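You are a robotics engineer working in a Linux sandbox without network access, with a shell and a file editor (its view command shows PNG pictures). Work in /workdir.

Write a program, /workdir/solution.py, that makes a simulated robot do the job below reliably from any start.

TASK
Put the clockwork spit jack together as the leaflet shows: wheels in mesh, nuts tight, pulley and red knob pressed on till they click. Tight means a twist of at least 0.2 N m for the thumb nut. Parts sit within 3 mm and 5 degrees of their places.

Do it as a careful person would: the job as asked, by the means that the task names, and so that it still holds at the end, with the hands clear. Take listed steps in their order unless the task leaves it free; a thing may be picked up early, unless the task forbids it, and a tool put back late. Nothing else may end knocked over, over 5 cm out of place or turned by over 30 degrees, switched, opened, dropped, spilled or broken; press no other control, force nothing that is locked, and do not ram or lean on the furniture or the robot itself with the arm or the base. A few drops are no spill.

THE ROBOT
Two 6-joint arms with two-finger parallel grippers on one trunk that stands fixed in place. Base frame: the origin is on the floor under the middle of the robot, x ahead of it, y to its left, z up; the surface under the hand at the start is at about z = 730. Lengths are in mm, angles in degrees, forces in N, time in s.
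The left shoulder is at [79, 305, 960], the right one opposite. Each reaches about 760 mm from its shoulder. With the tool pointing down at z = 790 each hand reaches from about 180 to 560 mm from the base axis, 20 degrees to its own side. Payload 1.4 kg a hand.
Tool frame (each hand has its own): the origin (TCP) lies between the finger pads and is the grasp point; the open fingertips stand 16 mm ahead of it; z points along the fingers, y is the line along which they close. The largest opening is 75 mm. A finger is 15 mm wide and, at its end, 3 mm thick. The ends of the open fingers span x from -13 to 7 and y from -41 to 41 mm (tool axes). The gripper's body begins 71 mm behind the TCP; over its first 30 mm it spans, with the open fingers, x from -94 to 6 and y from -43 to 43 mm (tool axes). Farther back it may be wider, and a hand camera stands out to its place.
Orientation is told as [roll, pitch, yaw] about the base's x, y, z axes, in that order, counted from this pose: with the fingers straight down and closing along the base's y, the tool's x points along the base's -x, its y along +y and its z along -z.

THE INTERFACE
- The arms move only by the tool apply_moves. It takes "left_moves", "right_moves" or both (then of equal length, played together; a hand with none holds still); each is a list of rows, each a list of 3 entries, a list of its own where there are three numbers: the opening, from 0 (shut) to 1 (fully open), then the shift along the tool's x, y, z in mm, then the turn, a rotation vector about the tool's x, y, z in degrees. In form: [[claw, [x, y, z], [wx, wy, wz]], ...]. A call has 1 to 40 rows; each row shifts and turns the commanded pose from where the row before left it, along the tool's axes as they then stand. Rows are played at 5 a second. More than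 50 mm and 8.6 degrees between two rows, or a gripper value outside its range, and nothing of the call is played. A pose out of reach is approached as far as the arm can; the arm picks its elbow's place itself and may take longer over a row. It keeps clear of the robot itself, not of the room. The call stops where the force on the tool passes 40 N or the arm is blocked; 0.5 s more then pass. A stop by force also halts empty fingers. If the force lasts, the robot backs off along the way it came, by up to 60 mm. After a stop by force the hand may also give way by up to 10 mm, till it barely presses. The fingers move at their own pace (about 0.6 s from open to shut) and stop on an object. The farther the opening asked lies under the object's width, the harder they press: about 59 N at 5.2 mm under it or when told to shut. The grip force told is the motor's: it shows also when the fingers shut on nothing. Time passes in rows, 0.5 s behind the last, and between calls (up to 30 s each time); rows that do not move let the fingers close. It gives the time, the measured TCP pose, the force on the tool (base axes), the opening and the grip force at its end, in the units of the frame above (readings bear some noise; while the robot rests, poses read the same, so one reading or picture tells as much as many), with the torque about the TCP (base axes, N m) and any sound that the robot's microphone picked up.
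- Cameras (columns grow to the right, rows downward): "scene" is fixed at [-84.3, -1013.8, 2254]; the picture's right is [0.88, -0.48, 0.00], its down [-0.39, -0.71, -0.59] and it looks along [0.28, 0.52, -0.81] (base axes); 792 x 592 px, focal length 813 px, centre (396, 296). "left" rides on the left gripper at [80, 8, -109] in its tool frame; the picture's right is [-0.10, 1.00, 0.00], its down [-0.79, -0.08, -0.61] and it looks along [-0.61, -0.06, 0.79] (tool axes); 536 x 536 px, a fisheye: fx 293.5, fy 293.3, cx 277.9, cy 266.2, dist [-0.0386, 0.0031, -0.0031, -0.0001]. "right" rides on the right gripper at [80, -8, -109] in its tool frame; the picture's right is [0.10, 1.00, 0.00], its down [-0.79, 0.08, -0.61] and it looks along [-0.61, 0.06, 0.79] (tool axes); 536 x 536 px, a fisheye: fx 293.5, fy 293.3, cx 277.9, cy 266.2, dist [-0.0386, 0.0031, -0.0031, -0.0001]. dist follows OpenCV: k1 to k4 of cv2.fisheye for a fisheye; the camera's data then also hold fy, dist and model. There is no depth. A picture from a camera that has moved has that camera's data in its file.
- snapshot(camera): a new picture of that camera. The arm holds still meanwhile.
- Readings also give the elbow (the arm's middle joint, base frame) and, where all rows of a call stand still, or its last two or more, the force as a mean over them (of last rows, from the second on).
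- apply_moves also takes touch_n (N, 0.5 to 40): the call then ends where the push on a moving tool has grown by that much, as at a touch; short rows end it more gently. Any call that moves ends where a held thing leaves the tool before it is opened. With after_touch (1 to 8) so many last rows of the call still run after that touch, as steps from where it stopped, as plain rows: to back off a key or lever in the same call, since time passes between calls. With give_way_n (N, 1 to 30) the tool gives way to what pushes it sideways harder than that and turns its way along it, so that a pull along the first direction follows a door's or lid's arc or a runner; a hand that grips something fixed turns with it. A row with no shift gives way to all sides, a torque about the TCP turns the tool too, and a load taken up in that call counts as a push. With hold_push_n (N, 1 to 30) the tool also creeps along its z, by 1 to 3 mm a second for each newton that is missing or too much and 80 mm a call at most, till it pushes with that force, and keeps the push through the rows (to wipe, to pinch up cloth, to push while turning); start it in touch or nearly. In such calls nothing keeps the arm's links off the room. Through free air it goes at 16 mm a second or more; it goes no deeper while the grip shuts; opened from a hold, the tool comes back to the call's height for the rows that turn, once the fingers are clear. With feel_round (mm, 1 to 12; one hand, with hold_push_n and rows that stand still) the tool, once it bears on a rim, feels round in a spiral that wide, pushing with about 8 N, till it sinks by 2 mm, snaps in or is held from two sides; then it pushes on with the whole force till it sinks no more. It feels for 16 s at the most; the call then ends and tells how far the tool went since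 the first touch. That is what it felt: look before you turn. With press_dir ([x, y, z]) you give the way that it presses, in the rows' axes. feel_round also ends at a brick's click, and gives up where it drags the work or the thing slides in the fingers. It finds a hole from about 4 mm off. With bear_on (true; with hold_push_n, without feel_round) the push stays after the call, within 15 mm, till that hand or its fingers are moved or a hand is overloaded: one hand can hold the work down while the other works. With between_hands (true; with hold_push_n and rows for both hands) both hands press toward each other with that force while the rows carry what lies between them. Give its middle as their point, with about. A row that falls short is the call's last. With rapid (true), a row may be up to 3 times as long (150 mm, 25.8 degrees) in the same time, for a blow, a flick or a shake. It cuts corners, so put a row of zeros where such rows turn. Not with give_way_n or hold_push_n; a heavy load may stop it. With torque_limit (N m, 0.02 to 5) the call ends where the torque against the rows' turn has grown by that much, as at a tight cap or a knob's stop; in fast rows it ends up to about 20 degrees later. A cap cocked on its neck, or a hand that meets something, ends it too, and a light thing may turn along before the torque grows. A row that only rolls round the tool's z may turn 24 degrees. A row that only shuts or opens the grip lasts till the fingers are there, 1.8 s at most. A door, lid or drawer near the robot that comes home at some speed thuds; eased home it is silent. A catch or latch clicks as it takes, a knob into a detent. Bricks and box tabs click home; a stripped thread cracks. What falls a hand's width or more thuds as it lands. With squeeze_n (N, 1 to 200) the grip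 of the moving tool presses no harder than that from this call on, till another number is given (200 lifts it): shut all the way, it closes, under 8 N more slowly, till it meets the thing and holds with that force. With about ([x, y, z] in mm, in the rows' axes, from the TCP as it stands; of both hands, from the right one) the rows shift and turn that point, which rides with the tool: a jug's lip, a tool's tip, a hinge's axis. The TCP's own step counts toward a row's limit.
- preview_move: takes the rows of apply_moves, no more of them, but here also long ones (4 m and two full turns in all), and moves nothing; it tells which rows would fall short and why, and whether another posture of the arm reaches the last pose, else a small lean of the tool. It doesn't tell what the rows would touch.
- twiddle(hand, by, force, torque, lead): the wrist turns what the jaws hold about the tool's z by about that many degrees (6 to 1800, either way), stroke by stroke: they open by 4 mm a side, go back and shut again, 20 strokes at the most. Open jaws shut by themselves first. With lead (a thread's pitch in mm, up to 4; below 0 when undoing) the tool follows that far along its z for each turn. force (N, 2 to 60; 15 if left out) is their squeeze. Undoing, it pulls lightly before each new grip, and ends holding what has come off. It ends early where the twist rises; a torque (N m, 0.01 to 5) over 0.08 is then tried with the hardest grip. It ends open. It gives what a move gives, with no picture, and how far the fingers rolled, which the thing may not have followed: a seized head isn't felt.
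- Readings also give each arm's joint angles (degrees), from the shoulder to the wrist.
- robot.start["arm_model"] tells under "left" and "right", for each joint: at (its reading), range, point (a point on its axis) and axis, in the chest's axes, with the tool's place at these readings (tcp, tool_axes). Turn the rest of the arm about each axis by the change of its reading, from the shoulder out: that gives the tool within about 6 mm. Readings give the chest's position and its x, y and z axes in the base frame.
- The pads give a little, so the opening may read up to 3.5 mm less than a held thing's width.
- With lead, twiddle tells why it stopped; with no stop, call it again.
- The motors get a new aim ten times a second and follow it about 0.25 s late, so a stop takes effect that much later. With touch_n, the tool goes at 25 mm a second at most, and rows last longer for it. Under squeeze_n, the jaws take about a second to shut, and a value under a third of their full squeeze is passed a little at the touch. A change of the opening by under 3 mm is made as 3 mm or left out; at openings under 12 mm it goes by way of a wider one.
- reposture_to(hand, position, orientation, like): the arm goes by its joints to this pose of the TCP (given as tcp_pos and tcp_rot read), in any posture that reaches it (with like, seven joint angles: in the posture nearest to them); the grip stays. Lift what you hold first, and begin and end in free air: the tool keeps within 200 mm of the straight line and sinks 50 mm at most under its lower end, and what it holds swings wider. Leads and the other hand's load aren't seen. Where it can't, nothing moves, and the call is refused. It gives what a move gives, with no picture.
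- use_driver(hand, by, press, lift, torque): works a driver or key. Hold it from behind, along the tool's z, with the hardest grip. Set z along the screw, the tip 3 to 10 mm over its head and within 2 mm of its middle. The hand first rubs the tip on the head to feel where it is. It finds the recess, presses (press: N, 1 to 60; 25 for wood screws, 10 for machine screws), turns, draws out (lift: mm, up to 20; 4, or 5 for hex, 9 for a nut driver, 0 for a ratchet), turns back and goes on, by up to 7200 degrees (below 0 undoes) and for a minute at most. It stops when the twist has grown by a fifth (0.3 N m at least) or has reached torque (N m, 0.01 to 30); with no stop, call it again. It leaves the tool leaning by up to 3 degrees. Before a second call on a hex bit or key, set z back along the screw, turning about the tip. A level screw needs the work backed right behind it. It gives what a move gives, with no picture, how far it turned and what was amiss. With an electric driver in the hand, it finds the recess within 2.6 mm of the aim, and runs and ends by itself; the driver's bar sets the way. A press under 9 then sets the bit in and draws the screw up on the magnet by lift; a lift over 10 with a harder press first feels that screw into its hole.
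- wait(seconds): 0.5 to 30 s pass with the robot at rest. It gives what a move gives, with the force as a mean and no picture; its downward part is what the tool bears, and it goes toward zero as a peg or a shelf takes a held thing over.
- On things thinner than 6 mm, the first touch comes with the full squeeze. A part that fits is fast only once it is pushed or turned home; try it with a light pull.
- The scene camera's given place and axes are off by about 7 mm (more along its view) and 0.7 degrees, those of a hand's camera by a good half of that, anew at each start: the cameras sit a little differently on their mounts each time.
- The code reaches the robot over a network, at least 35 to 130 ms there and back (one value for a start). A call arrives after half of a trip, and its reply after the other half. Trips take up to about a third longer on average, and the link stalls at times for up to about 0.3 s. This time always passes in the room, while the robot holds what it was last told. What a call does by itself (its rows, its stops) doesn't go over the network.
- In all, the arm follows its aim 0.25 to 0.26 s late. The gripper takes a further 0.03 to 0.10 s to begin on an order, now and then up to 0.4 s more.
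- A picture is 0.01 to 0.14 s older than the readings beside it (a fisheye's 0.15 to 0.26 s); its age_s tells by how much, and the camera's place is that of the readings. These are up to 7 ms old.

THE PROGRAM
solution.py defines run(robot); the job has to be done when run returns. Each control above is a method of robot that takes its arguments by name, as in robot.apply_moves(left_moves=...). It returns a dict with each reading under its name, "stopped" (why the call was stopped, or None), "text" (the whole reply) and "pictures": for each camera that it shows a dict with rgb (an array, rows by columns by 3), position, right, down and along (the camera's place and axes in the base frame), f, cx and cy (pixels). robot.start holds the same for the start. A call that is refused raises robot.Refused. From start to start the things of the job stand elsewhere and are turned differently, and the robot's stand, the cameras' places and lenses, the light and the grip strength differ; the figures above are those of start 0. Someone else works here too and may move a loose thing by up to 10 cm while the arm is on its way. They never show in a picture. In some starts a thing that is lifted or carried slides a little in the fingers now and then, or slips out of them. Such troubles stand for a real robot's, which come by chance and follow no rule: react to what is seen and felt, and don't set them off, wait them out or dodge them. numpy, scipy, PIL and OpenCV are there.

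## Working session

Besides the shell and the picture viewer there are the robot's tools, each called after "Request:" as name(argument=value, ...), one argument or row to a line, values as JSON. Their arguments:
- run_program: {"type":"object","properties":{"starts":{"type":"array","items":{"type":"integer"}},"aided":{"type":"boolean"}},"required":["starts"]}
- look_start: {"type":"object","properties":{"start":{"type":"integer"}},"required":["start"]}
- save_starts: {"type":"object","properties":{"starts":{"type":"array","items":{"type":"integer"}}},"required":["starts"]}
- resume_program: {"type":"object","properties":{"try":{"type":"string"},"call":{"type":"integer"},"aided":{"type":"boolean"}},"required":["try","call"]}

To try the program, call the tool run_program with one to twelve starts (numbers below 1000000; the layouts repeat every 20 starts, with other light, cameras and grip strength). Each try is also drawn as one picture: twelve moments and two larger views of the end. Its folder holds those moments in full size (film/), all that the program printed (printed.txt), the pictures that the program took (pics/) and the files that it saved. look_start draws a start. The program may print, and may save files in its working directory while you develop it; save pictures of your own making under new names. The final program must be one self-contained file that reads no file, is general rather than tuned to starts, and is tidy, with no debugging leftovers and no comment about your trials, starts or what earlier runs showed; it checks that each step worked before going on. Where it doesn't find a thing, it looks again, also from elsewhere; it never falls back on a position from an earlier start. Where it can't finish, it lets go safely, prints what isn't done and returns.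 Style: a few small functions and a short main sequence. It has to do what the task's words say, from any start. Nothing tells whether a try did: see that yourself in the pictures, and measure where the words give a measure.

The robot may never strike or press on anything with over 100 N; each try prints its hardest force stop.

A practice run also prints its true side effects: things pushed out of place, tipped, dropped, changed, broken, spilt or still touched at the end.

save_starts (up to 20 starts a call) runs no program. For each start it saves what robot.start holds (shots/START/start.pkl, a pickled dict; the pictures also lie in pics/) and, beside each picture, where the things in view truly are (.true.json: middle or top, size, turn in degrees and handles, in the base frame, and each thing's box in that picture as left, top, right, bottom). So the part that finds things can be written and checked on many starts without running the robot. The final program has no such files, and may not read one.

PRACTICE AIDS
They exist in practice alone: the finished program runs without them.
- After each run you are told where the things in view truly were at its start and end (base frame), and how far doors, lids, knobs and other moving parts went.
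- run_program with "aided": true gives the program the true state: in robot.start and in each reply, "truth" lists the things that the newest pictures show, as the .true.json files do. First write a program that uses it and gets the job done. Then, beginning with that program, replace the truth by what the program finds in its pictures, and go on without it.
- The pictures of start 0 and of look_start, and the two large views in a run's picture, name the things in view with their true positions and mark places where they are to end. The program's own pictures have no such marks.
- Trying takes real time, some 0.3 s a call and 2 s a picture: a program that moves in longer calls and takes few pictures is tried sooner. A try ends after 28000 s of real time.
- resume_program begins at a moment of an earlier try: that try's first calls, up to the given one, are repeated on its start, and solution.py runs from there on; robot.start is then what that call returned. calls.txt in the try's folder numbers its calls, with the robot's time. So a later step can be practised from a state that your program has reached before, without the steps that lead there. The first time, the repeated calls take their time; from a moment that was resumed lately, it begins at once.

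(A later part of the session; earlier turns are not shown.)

```bash
cd /workdir; cat src/70* src/80* src/90*
```

```text
# ---------------------------------------------------------------- picking up and putting down

IN_HAND = np.array([2.0, 0.5, 1.0, 0.7, 1.5, 1.0])    # doubts on a held part's pose, in the tool's axes
SLID = np.array([3.0, 0.5, 3.0, 0.7, 6.0, 1.0])


def between_pads(held, grasp):
    """A part's pose in the tool's axes once the pads have squared it."""
    held = pose(R=swing(held[:3, :3] @ grasp.T[:3, 1], np.array([0, 1.0, 0]))) @ held
    return pose([0, -carry(held, grasp.T[:3, 3])[1], 0]) @ held


def in_hand(arm, view):
    """Measures how a part lies in the fingers, where it may have slid."""
    kind, tool, expected = arm.thing.kind, arm.tool(), arm.part
    clue = Evidence(view, carry(expected, kind.shape.middle), (), cell_for(kind))
    slides = np.array(list(product(range(-6, 7, 2), range(-8, 13, 2), range(-18, 19, 6))))
    poses = np.array([tool @ pose([x, 0, z], turn([0, 1, 0], tilt)) @ arm.held for x, z, tilt in slides])
    slid = poses[np.argmax(clue.support(kind, poses)[:, SHIFT, SHIFT] * (1 - np.linalg.norm(slides / [60, 100, 150], axis=1)))]
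    tried = []
    for guess, spread, usual in (expected, IN_HAND, 1.8), (slid, SLID, 1):
        T, share, _ = fit(kind.shape, guess, [view], trust_about(guess, tool, spread))
        tried.append((usual * (share * max(clue.support(kind, T[None])[0, SHIFT, SHIFT], 0) + 25), T))
    say('in hand', *[(round(m / u - 25), gap(inverse(tool) @ T, arm.held)) for (m, T), u in zip(tried, (1.8, 1))], 'SLID' * int(tried[1][0] > tried[0][0]))
    T = max(tried, key=lambda pair: pair[0])[1]
    snap(view, carry(T, kind.shape.middle), kind.shape.radius + 20, [(kind.shape, T)], 'hand')
    arm.held = inverse(tool) @ T


def approach(bench, arm, thing, grasp):
    """Brings the open hand over a part and makes sure of its pose."""
    tool = arm.wish = thing.T @ grasp.T
    rise = max(25, carry(thing.T, thing.shape.corners)[:, 2].max() + 8 - carry(tool, fingers(0).corners)[:, 2].min())
    bench.go(arm, eased(arm, raised(tool, rise)), bench.relief().opening_at(tool, grasp.width))
    view = arm.look()
    if thing.seat:    # on its peg it goes with the jack, which shows better
        follow_jack(bench, view)
        return
    merit, T = confirm(bench, thing, [view])
    say('approach', thing.kind.name, arm.side, round(merit), T is not None and gap(T, thing.T), grasp.width, grasp.T[:3, 3], grasp.T[:3, 2])
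    snap(view, thing.middle, thing.shape.radius + 25, [(thing.shape, thing.T if T is None else T)], f'pick {merit:.0f}')
    if merit < LIKELY / 2 or thing.kind.apart(T, thing.T)[0] > max(6, thing.shape.radius / 10) + 2 * len(arm.shunned):
        thing.sure = False
        raise Stuck(f"the {thing.kind.name} isn't where it was")
    thing.T = T


def pick(bench, arm, thing, grasp):
    """Takes a part up till it hangs clear."""
    approach(bench, arm, thing, grasp)
    tool, thing.sure = eased(arm, thing.T @ grasp.T, drawn=0), False
    if thing is bench.frame or footing(bench.frame.T, thing.middle) > 0:
        thing.origin = thing.T
    beside = eased(arm, bench.relief().way_in(tool, arm.width), drawn=0)
    say('way in', (beside - tool)[:3, 3])
    arm.move(raised(beside, 14), 8)
    if np.linalg.norm(arm.settle(raised(beside, 12), 1.5)) > 8 or arm.move(beside, 4) or np.linalg.norm(arm.settle(tool, 1.5, tries=3)) > 5:
        say('at', (tool - arm.tool())[:3, 3], arm.bias)
        raise Stuck(f"the fingers don't get round the {thing.kind.name}")
    say('at', (tool - arm.tool())[:3, 3], arm.bias)
    arm.grip(0, squeeze_n=60)
    if abs(arm.width + 1.5 - grasp.width) > 3.5:
        raise Stuck(f"the fingers missed the {thing.kind.name}")
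    bench.things.remove(thing)
    arm.thing, arm.held, thing.seat, thing.clicked = thing, between_pads(inverse(arm.tool()) @ thing.T, grasp), None, False
    if thing is not bench.frame:    # which is too heavy to be held still at arm's length
        arm.move(eased(arm, raised(tool, bench.relief().rise(*thing.body))), 6)
        in_hand(arm, arm.look())


def steer(arm, goal, offset, step=3.0):
    """Moves a held part toward an offset from a pose; gives the offset that it gets to."""
    arm.move(pose(offset) @ goal @ inverse(arm.held), step)
    return (arm.part - goal)[:3, 3]


def withdraw(bench, arm, rise):
    """Opens the fingers, draws them out from under whatever overhangs them, and lifts the hand."""
    arm.grip(bench.relief().opening_at(arm.tool(), arm.width + 1.5))
    if arm.tool()[2, 2] > -0.8 and bench.relief().hand_room(arm.tool()[None], arm.width)[0] < -3:
        arm.move(eased(arm, pose(-12 * unit(arm.tool()[:3, 2] * [1, 1, 0])) @ arm.tool()), 3)
        arm.move(eased(arm, arm.tool() @ pose([0, 0, -20])), 6)
    arm.move(eased(arm, raised(arm.tool(), rise)), 6)


def let_go(bench, arm, T):
    """Eases off and leaves a part, which is taken to be at this pose."""
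    thing, arm.thing = arm.thing, None
    arm.relax()
    thing.T = T
    bench.things.append(thing)
    withdraw(bench, arm, max(25, carry(T, thing.shape.corners)[:, 2].max() + 6 - carry(arm.tool(), fingers(0).corners)[:, 2].min()))


def put_down(bench, arm, end):
    """Sets a held part down on the table or the mat."""
    bench.go(arm, raised(end, 20) @ inverse(arm.held))
    in_hand(arm, arm.look())
    end = arm.thing.kind.nearest(end, arm.part)
    steer(arm, end, 8 * UP, 5)
    at = steer(arm, end, -3 * UP, 2)
    if at[2] < -1.5 or arm.force[2] < 1:
        at = steer(arm, end, [*at[:2], at[2] - 4], 2)
    say('down', gap(arm.part, end), arm.force)
    arm.thing.sure = upright(end, 2)
    let_go(bench, arm, pose([*at[:2], 0]) @ end)


def fetch(bench, choose, goal):
    """Takes up a part, if need be by way of other places, so that it can be put at the goal; gives the arm that holds it."""
    for _ in range(5):
        thing = choose()
        if not thing.sure:
            inspect(bench, thing)
        arm, grasp, stops = plan(bench, thing, goal)
        pick(bench, arm, thing, grasp)
        stop, end = next_stop(bench, arm, stops)
        if stop is goal:
            return arm
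        put_down(bench, arm, end)
    raise Stuck(f"the {thing.kind.name} doesn't come to lie right")


def unload(bench, arm):
    """Leaves a hand empty and in free air; what it holds goes to a free spot, or back where it came from."""
    thing, arm.push = arm.thing, 0.0
    if thing and arm.width > 1.2:
        with suppress(Stuck):
            arm.move(eased(arm, raised(arm.tool(), bench.relief().rise(thing.shape, arm.part))), 6)
            thing.T = arm.part
            homes = [Stop(thing.origin @ thing.kind.twins, REGRASP, 25, False)] if thing.origin is not None else []
            put_down(bench, arm, next_stop(bench, arm, [*rests(bench, thing, free_spots(bench, thing), True), *homes])[1])
    if arm.thing and arm.width > 1.2:    # for want of a better place it is lowered till it touches
        with suppress(Stuck):
            arm.move(eased(arm, raised(arm.tool(), TABLE_TOP - carry(arm.part, thing.shape.corners)[:, 2].min())), 5, touch_n=6)
    if arm.thing is bench.frame:
        thing.T = level(arm.part, MAT_TOP)
        bench.things.append(thing)
    elif arm.thing:
        bench.lost[thing.kind] = arm.tool()[:3, 3]
    if thing:
        thing.sure, arm.thing = False, None
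    if arm.claw == 0 or bench.relief().hand_room(arm.tool()[None], arm.width)[0] < 8:
        arm.relax()
        withdraw(bench, arm, 40)


def recover(bench):
    """After a mishap: empties the hands, shuns the pose that failed, and makes sure of the frame and of what was lost."""
    for arm in bench.arms:
        arm.shunned, arm.wish = arm.shunned + [arm.wish] * (arm.wish is not None), None
        unload(bench, arm)
        arm.wish = None
    if not bench.frame.sure:
        find_jack(bench)
    find_missing(bench, list(bench.lost))
# ---------------------------------------------------------------- the job

TRIES, SEARCHES = 8, 3    # how often a step may fail, and a search for a part


def whole_jack():
    return Shape(FRAME.placed(pose()), *[seat.kind.shape.placed(seat_pose(pose(), seat, seat.yaws[0])) for seat in SEATS])


def in_the_way(bench, site):
    """A loose part that would lie too near the jack on this site to be taken up with ease."""
    for thing in bench.loose:
        distance = footing(site, thing.middle) - thing.shape.radius
        if distance < 100:
            plain = taking(bench, bench.relief(), thing.kind, thing.T @ thing.kind.twins)[0].min()
            beside = taking(bench, Relief([bench.mat, Thing(whole_jack(), site), *bench.loose]), thing.kind, thing.T @ thing.kind.twins)[0].min()
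            if distance < 12 or beside > plain + REGRASP:
                return thing


def choose_site(bench):
    """The frame's place for the work: on the bare table within easy reach of both hands, with few parts in the way."""
    sites = [pose([x, y, TABLE_TOP], turn(UP, heading(bench.mat.T[:3, 0]) - 90)) for x in range(280, 351, 5) for y in range(-60, 61, 10)]
    sites = [T for T in sites if 70 - TABLE_HALF[0] < carry(inverse(bench.mat.T), T[:3, 3])[0] < -195]
    return min(sites, key=lambda T: np.linalg.norm(T[:2, 3] - SITE) / 60
               + sum(np.clip((60 - footing(T, thing.middle)) / 30, 0, 1) for thing in bench.loose))


def bring_frame(bench):
    """Clears a place in front of the robot and carries the frame there."""
    site = choose_site(bench)
    while thing := in_the_way(bench, site):
        stops = list(rests(bench, thing, free_spots(bench, thing), False))
        aside = Stop(np.concatenate([stop.poses for stop in stops]), np.concatenate([stop.extra for stop in stops]), 25, False)
        arm = fetch(bench, lambda: thing, aside)
        put_down(bench, arm, next_stop(bench, arm, [aside])[1])
    yaws = np.arange(0, 360, 15)
    poses = np.array([site @ pose(R=turn(UP, yaw)) for yaw in yaws])
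    free = (bench.relief(bench.frame).room(poses, FRAME.skin(6.0)) > 4) | (yaws % 180 == 0)
    goal = Stop(poses[free], np.where(yaws % 180, 3 * REGRASP + np.abs(wrap(yaws, 180)) / 10, yaws / 90)[free], 45, False)
    while min(frame.apart(bench.frame.T, T) @ np.array([1, 4]) for T in poses[::12]) > 40:
        arm = fetch(bench, lambda: bench.frame, goal)
        put_down(bench, arm, next_stop(bench, arm, [goal])[1])
        follow_jack(bench, arm.look())


def part_for(bench, seat):
    """The handiest loose part for a seat."""
    if not any(thing.kind is seat.kind for thing in bench.loose):
        search(bench, seat.kind)
    place = seat_pose(bench.frame.T, seat)[:3, 3]
    return min((thing for thing in bench.loose if thing.kind is seat.kind), key=lambda thing: np.linalg.norm(thing.middle - place))


def fill(bench, seat):
    """Puts a part on a seat and makes it fast; one that sits too high there is taken off and put on anew."""
    thing = next((thing for thing in bench.seated if thing.seat == seat), None)
    if not thing or not is_down(bench, thing) and seat.kind is not nut:
        thing = mount(bench, fetch(bench, lambda: thing or part_for(bench, seat), seat_stop(bench, seat)), seat)
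    if seat.kind is nut:
        screw_down(bench, thing)


def persist(bench, step, *arguments):
    """Does a step, beginning anew with empty hands where something goes amiss."""
    for arm in bench.arms:
        arm.wish, arm.shunned, bench.in_vain = None, [], 0
    for tries in range(TRIES):
        try:
            if tries:
                recover(bench)
            return step(bench, *arguments)
        except Stuck as trouble:
            say('TROUBLE', trouble)
            if tries == TRIES - 1 or bench.in_vain > SEARCHES:
                raise
            print(f"Trying again, as {trouble}.")
def run(robot):
    bench, to_do = Bench(robot), list(SEATS)
    try:
        get_bearings(bench)
        persist(bench, bring_frame)
        while to_do:
            persist(bench, fill, to_do[0])
            to_do.pop(0)
    except Exception as trouble:
        say('CRASH', traceback.format_exc())
        print(f"Not done, as {trouble}:", ", ".join(seat.kind.name for seat in to_do))
        for arm in bench.arms:
            with suppress(Stuck, robot.Refused):
                unload(bench, arm)
    for arm in bench.arms:
        with suppress(Stuck, robot.Refused):
            bench.park(arm)
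```

```bash
cd /workdir; cat src/75*; cat t/common.py; cat ed.py
```

```text
# ---------------------------------------------------------------- putting parts on their pegs

PRESSED = pulley, knob
HOME = 2.7     # a part that comes this near to its height is down
TIGHT = 0.42   # the twist on a nut to go for, with the wrist's friction


def seat_pose(frame_pose, seat, yaw=0.0):
    return frame_pose @ pose([*seat.at, seat.height], turn(UP, yaw))


def seat_stop(bench, seat):
    poses = np.concatenate([seat_pose(bench.frame.T, seat, yaw) @ seat.kind.twins for yaw in seat.yaws])
    return Stop(poses, 0.0, bench.relief().rise(seat.kind.shape, poses[0]), True)


def jack_in(bench, view, without=None):
    """The frame's pose as one view shows it; a part to do without counts only as being in the way."""
    jack, blockers = bench.jack(without), [without.body] if without else []
    trust = trust_about(bench.frame.T, view.T, [1.5, 1.5, 1.5, 0.3, 0.3, 0.3])
    spread = np.linalg.inv(trust) + np.diag(np.square([5, 5, 0, 0, 0, 3]))
    T, share, _ = fit(jack, bench.frame.T, [view], np.linalg.inv(spread), (6, 4, 3, 2, 1.5, 1, 1, 0.7, 0.7), blockers)
    say('jack', round(share, 2), gap(T, bench.frame.T))
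    snap(view, bench.frame.middle, 130, [(jack, T), *blockers], f'jack {share:.2f}')
    if share < 0.32:
        bench.frame.sure = False
        raise Stuck("the frame isn't where it was")
    return T


def follow_jack(bench, view, without=None):
    """Takes over where a view shows the jack to stand, but not how aslant; gives the pose as seen."""
    seen = jack_in(bench, view, without)
    bench.move_jack(nudged(bench.frame.T, gap(seen, bench.frame.T) * [1, 1, 1, 0, 0, 1]))
    return seen


def height_over(bench, thing, views):
    """How much higher a part on the jack sits than it should, the share of its edges that the views show there, and its pose."""
    for view in views:
        view.T = bench.frame.T @ inverse(jack_in(bench, view, thing)) @ view.T
    bodies, spread = bench.bodies_near(thing.middle, thing), np.array([0.7, 0.7, 1.5, 0.7, 0.7, 3])
    fits = [fit(thing.shape, raised(thing.T, height), views, spread, (2, 1.5, 1, 0.7), bodies) for height in range(0, 13, 3)]
    T, share, _ = max(fits, key=lambda found: found[1] * (1.3 if (found[0] - thing.T)[2, 3] < HOME else 1))
    say('height', thing.kind.name, len(views), [(round(f[1], 2), (f[0] - thing.T)[2, 3].round(1)) for f in fits], gap(T, thing.T))
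    snap(views[0], thing.middle, thing.shape.radius + 25, [(thing.shape, T)], f'seated {share:.2f}')
    return carry(T - thing.T, thing.shape.corners)[:, 2].max(), share, T


def home_of(bench, seat, T):
    """Where a part that is turned like T has to end on a seat."""
    return seat_pose(bench.frame.T, seat, heading((inverse(bench.frame.T) @ T)[:3, 0]) if len(seat.yaws) > 1 else seat.yaws[0])


def is_down(bench, thing, views=()):
    """Whether a part on its peg is as low as it should be by now; where it isn't, it is taken to be as high as it is seen."""
    thing.T, thing.sure = thing.T if thing.kind is nut else home_of(bench, thing.seat, thing.T), True
    height, share, T = height_over(bench, thing, views) if views else (0, 0, None)
    if height > HOME - 0.5 or share < 0.3:
        height, share, T = height_over(bench, thing, look_round(bench, thing.middle, 170))
    if share < 0.2:
        bench.things.remove(thing)
        bench.lost[thing.kind] = thing.middle
        raise Stuck(f"the {thing.kind.name} isn't on its peg")
    down = thing.clicked if thing.kind in PRESSED else height < HOME
    thing.T = thing.T if down else T
    return down


def hover(bench, arm, seat):
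    """Hangs a held part over its peg and measures both; gives the pose that it is to end in."""
    stop, goal = next_stop(bench, arm, [seat_stop(bench, seat)])
    place = inverse(bench.frame.T) @ goal
    bench.go(arm, eased(arm, raised(goal, stop.rise + 6) @ inverse(arm.held)))
    view = arm.look()
    in_hand(arm, view)
    arm.thing.T = arm.part
    return seat.kind.nearest(follow_jack(bench, view, arm.thing) @ place, arm.part)


def tap_in(arm, seat, goal):
    """Taps a part on its peg's tip, each time at the likeliest place, till it slips over it; gives its offset from the goal then."""
    tip, errors = raised(goal, seat.lead), np.stack(np.meshgrid(*[np.arange(-6, 6.1, 0.5)] * 3, indexing="ij"), -1)
    along = errors @ unit(tip[:3, 3] - (arm.tool() @ arm.camera())[:3, 3])    # a camera errs most along its line of sight
    odds = (1 + ((errors ** 2).sum(-1) - along ** 2) / 6 + along ** 2 / 24) ** -3.5
    aside = 0.0
    for _ in range(round(20 / seat.catch ** 2) + 8):
        rim = (odds * errors[..., 2]).sum() / odds.sum()
        wish = errors[:, :, 0, :2].reshape(-1, 2)[cv2.GaussianBlur(odds.sum(2), (0, 0), 2).argmax()] + aside
        steer(arm, tip, [*wish, rim + 4])
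        arm.settle(pose([*wish, rim + 3]) @ tip @ inverse(arm.held), 1.0, arm.held[:3, 3], 2)
        at = steer(arm, tip, [*wish, rim - 5], 2)
        if at[2] < rim - 1.5:
            at = steer(arm, tip, [*at[:2], rim - 9], 2)
        caught, below = 0.9 * np.exp(-((errors - at)[..., :2] ** 2).sum(-1) ** 2 / seat.catch ** 4) + 0.003, errors[..., 2] - at[2]
        inside = odds * caught * (1 + (np.minimum(below, 7) - seat.sink) ** 2 / 3) ** -3
        if np.linalg.norm(at[:2] - wish) > 9:
            break
        odds = odds * (1 - caught) * (1 + below ** 2 / 3) ** -3
        say('tap', wish, round(rim, 1), at, arm.force, (inside.sum() / odds.sum()).round(2))
        if inside.sum() > 4 * odds.sum():
            return at + seat.lead * UP
        aside = 2.5 * (inside.sum() > 0.5 * odds.sum() and not aside)    # where it may be in, a tap beside the hole tells the tip's height
        odds += inside
    raise Stuck(f"the {seat.kind.name} doesn't find its peg")


def slide_home(arm, goal, at):
    """Lowers a part along its peg; where it catches, a toothed one is turned to and fro and any other shifted."""
    kind = arm.thing.kind
    toothed = kind in (large_wheel, small_wheel, fly)
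    for k in range(13):
        twist = (-1) ** k * ((k + 1) // 2 % 3) * (8 if toothed else {bridge: 1.5, ratchet: 4, key: 4}.get(kind, 0))
        aside, turned = turn(UP, 135 * k)[:2, 0] * min(2 * k, 4) * (not toothed), goal @ pose(R=turn(UP, twist))
        for height in np.r_[np.arange(at[2] - (12 if k == 0 else 5), 6, -12), -4 if k == 0 else -2]:
            at = steer(arm, turned, [*0.7 * at[:2] + aside, height])
            say('slide', twist, aside, round(height), at, gap(arm.part, goal)[3:], arm.force)
            if at[2] > height + 4:
                break
        low = min(HOME, 1.3 + 0.3 * k) if toothed else HOME    # teeth that stand on teeth hold it only a little higher
        if np.linalg.norm(at[:2]) > 12 or at[2] < low and (k > 2 or kind is not bridge):
            break
    if np.linalg.norm(at[:2]) > 12 or at[2] > 11:    # from less high it may still drop home once it is let go
        raise Stuck(f"the {kind.name} doesn't go home")


def press_home(arm, goal, at):
    """Presses a part on, harder and harder, till it clicks."""
    for arm.push in range(6, 31, 3):
        at = steer(arm, goal, at - UP)
        say('press', arm.push, at, arm.force)
        if arm.thing.clicked:
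            return
    raise Stuck(f"the {arm.thing.kind.name} doesn't click")


def mount(bench, arm, seat):
    """Puts the part in a hand on its seat; a nut only on top of its thread."""
    thing, goal = arm.thing, hover(bench, arm, seat)
    with suppress(Slipped):    # over its peg it may well drop home
        at = tap_in(arm, seat, goal)
        if seat.kind in PRESSED:
            press_home(arm, goal, at)
        elif seat.kind is not nut:
            slide_home(arm, goal, at)
    say('end', gap(arm.part, goal))
    thing.seat = seat
    let_go(bench, arm, raised(home_of(bench, seat, arm.part), (seat.lead - seat.sink) * (seat.kind is nut)))
    if not is_down(bench, thing, [arm.look()]) and seat.kind is not nut:
        raise Stuck(f"the {thing.kind.name} sits too high")
    return thing


def sweep(bench, arm, thing):
    """The longest run of free tool poses that grip a nut and go clockwise round it, 8 degrees apart."""
    grip, turns = pose([0, 0, 22], FINGERS_DOWN), np.arange(0, 720, 8)
    poses = np.array([thing.T @ pose(R=turn(UP, -angle)) @ grip for angle in turns])
    free = (arm.ease(poses) > 5) & (bench.relief(without=thing).hand_room(poses, 36) > 1.0)
    ends = np.flatnonzero(np.diff(np.r_[0, free, 0])).reshape(-1, 2)
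    first, last = ends[np.diff(ends).argmax()] if len(ends) else (0, 0)
    return poses[first:min(last, first + 30)]


def twist_on(arm, thing):
    """The torque about a nut's axis that the hand bears."""
    return arm.torque[2] + np.cross(arm.tool()[:3, 3] - thing.T[:3, 3], arm.force)[2] / 1000


def regrip(arm, poses, squeeze):
    """Turns the open hand back through the poses and shuts it at the first."""
    here = np.argmin([np.linalg.norm(arm.solve(T) - arm.joints) for T in poses])
    arm.follow([arm.solve(T) for T in poses[here::-1]], free=True)
    if np.linalg.norm(arm.settle(poses[0], 1.5, tries=2)) > 6:
        raise Stuck("the fingers don't get round the nut")
    arm.grip(0, squeeze_n=squeeze)
    if abs(arm.width - 24.5) > 3.5:
        raise Stuck("the fingers missed the nut")


def ease_off(arm):
    arm.relax()
    arm.grip(35)


def tighten(arm, thing, poses):
    """Turns a nut on by small steps, feeling the twist; tells whether it is tight."""
    regrip(arm, poses, 60)
    twists = []
    for angle in range(4, min(8 * len(poses), 81), 4):
        arm.follow([arm.solve(nudged(poses[0], np.r_[0, 0, 0, -angle * UP], thing.T[:3, 3]))])
        twists.append(twist_on(arm, thing))
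        if twists[-1] > TIGHT:
            break
    say('tighten', np.round(twists, 2).tolist())
    ease_off(arm)
    return min(twists[-2:]) > 0.75 * TIGHT


def screw_down(bench, thing):
    """Spins a nut down its thread, stroke by stroke, and tightens it."""
    arm = max(bench.arms, key=lambda arm: len(sweep(bench, arm, thing)) - np.linalg.norm(arm.tool()[:3, 3] - thing.middle) / 100)
    if len(poses := sweep(bench, arm, thing)) < 6:
        raise Stuck("there is no room to turn a nut")
    bench.go(arm, raised(poses[len(poses) // 2], 30), 35)
    follow_jack(bench, arm.look())
    poses, turned, home = sweep(bench, arm, thing), 0, seat_pose(bench.frame.T, thing.seat)
    arm.settle(raised(poses[len(poses) // 2], 15), 1.5)
    arm.move(poses[len(poses) // 2], 4)
    while turned < 9 * 360:
        regrip(arm, poses, 25)
        stopped = arm.follow([arm.solve(raised(T, -1.5 * (turned < 360) - k / 45)) for k, T in enumerate(poses)], torque_limit=0.15)
        stroke = 8 * np.argmin([np.linalg.norm(arm.solve(T) - arm.joints) for T in poses]) + 8
        say('stroke', turned, stroke, stopped, (arm.tool() - poses[0])[:3, 3], arm.force, twist_on(arm, thing).round(2))
        ease_off(arm)
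        turned += stroke
        thing.T = raised(thing.T, -min(stroke / 360, (thing.T - home)[2, 3]))
        poses = sweep(bench, arm, thing)
        likely = stopped and (stroke < 40 or (thing.T - home)[2, 3] < 2.5)
        if (likely or turned > 7 * 360) and tighten(arm, thing, poses):
            thing.T = home
            arm.move(raised(arm.tool(), 30), 6)
            if is_down(bench, thing, [arm.look()]):
                return
            raise Stuck("a nut sits too high")
    arm.move(raised(arm.tool(), 30), 6)
    height, _, T = height_over(bench, thing, look_round(bench, thing.middle, 170))
    if height > 4.5:
        thing.T, thing.sure, thing.seat = T, False, None
    raise Stuck("a nut doesn't come tight")
import pickle,time,sys,io,glob,traceback,os,resource
np.set_printoptions(precision=1,suppress=True,linewidth=220,legacy='1.25')
cv2.setNumThreads(1)
G=globals()
class Rec:
    def __init__(s,robot,n=0): s.r=robot; s.start=robot.start; s.Refused=robot.Refused; s.n=n; s.f=open('log.txt','w',buffering=1); s.truth=robot.start.get('truth') or []; G['LOG']=s; s.clock=0
    def say(s,*a): print(f'[{s.n}]',*a,file=s.f)
    def __getattr__(s,name):
        def call(**k):
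            try: r=getattr(s.r,name)(**k)
            except s.Refused as e: s.say('!! REFUSED',name,str(e)[:200]); raise
            s.n+=name!='preview_move'
            if r.get('truth'): s.truth=r['truth']
            if name!='snapshot':
                side=k.get('hand') or ('left' if 'left_moves' in k else 'right'); o={a:b for a,b in k.items() if 'moves' not in a} if name!='reposture_to' else 'anchor'; s.clock=r.get('clock')
                extra=[l for l in r['text'].split('\n') if l and 'joints allow' not in l and 'stops so far' not in l and not l.startswith(('left_','right_','clock','chest','truth'))]
                s.say(side[0],len(k.get(side+'_moves',[])),o or '',r.get(side+'_tcp_pos'),'F',r.get(side+'_wrist_force'),'M',r.get(side+'_torque'),'w',r.get(side+'_gripper_width'),r.get(side+'_gripper_force'),'!! '*bool(extra)+' | '.join(extra)[:300])
            return r
        return call
def say(*a): LOG.say('##',*a)
class Pk(pickle.Pickler):
    def persistent_id(s,o):
        if isinstance(o,(Rec,)): return 'LOG'
        if isinstance(o,Seat): return ('seat',SEATS.index(o))
        if isinstance(o,(type,Shape,Kind)):
            for k,v in G.items():
                if v is o: return k
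class Upk(pickle.Unpickler):
    def persistent_load(s,k): return SEATS[k[1]] if isinstance(k,tuple) else G[k]
def keep(name,o):
    o.known=(None,None)
    pass
    Pk(open(f'{name}.pk','wb')).dump((LOG.n,o)); say('=====',name,'clock',LOG.clock,'cpu',round(time.process_time()),'MB',resource.getrusage(0).ru_maxrss//1024,time.strftime('%H:%M'))
def back(robot,path):
    Rec(robot); LOG.n,o=Upk(open(path,'rb')).load()
    o.in_vain=0
    for a in o.arms: a.wish=None; a.shunned=[]
    for t in o.things: t.clicked=getattr(t,"clicked",False)
    return o
def snap(v,c,half,things,name):
    c=np.array(c,float); z=unit(c-v.eye); x=unit(np.cross(z,UP)) if abs(z[2])<0.97 else unit(np.cross(v.T[:3,1],z)); y=np.cross(z,x); scale=150/half
    a,b=np.meshgrid((np.arange(300)-150)/scale,(np.arange(300)-150)/scale); im=cv2.remap(v.rgb,v.project(c+a[...,None]*x+b[...,None]*y).astype(np.float32),None,cv2.INTER_CUBIC)
    im=(255*(im/255)**.65).astype(np.uint8); L=np.linalg.norm(c-v.eye)
    for k,(s,T) in enumerate(things):
        for p in v.trace(s,T,[t for j,t in enumerate(things) if j!=k],2.5)[0]-v.eye:
            u=int(round(p@x/(p@z)*L*scale+150)); w=int(round(p@y/(p@z)*L*scale+150))
            if 0<=u<299 and 0<=w<299: im[w:w+1+(half<60),u:u+1+(half<60)]=[(0,255,0),(255,0,255),(0,255,255),(255,0,0)][k%4]
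    cv2.putText(im,f'{LOG.n} {name}',(2,14),0,.5,(255,255,0),1); cv2.imwrite(f'x{LOG.n:04d}_{name.split()[0]}.jpg',im[...,::-1])
    with open('views.pk','ab') as f: pickle.dump((LOG.n,name,v.arm.side,v.q,v.width,v.T,[T for s,T in things],LOG.truth),f)
_persist=persist
def persist(bench,step,*a):
    keep('s%d'%SEATS.index(a[0]) if a else step.__name__,bench); return _persist(bench,step,*a)
_run=run
def run(robot):
    try: _run(Rec(robot))
    except Exception: say('CRASH',traceback.format_exc()); raise
    say('===== finished',LOG.clock,round(time.process_time()),time.strftime('%H:%M'))
def resume(robot,path,last=17):
    B=back(robot,path); name=os.path.basename(path)[:-3]; first=int(name[1:]) if name[0]=='s' else 0
    try:
        if name=='bring_frame': persist(B,bring_frame)
        for seat in SEATS[first:last]: persist(B,fill,seat)
        keep('s%d'%last,B)
    except Exception: say('CRASH',traceback.format_exc()); raise
    for a in B.arms: B.park(a)
_follow=Arm.follow
def follow_logged(s,path,claw=None,free=False,**o):
    q0,j0,lead0,bias0,aim0=s.q.copy(),s.joints.copy(),s.lead.copy(),s.bias.copy(),s.aim.copy()
    r=_follow(s,path,claw,free,**o)
    with open('arm.pk','ab') as f: pickle.dump((LOG.n,s.side,free,bool(r),q0,j0,lead0,bias0,aim0,np.array(path[-8:]),len(path),s.aim,s.lead,s.q,s.joints,s.thing and s.thing.kind.name,s.force,s.torque),f)
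    return r
Arm.follow=follow_logged
import glob
def sub(old,new,count=1):
    hits=[f for f in sorted(glob.glob('/workdir/src/*.py')) if old in open(f).read()]
    assert len(hits)==1 and (count!=1 or open(hits[0]).read().count(old)==1),(len(hits),old)
    s=open(hits[0]).read(); open(hits[0],'w').write(s.replace(old,new))
def fn(name,new):
    """replaces a top-level function (or a method, given with its indent) by new text"""
    import re
    ind=name[:len(name)-len(name.lstrip())]; name=name.strip()
    pat=re.compile(rf'^{ind}def {name}\(.*?(?=^\s{{0,{len(ind)}}}[^\s]|\Z)' if 0 else rf'^{ind}def {name}\([^\n]*\n(?:{ind}    [^\n]*\n|\n(?={ind}    ))*',re.M)
    hits=[f for f in sorted(glob.glob('/workdir/src/*.py')) if pat.search(open(f).read())]
    assert len(hits)==1,(name,hits)
    s=open(hits[0]).read(); assert len(pat.findall(s))==1,name
    open(hits[0],'w').write(pat.sub(lambda m:(new.strip('\n')+'\n') if new else '',s))
```

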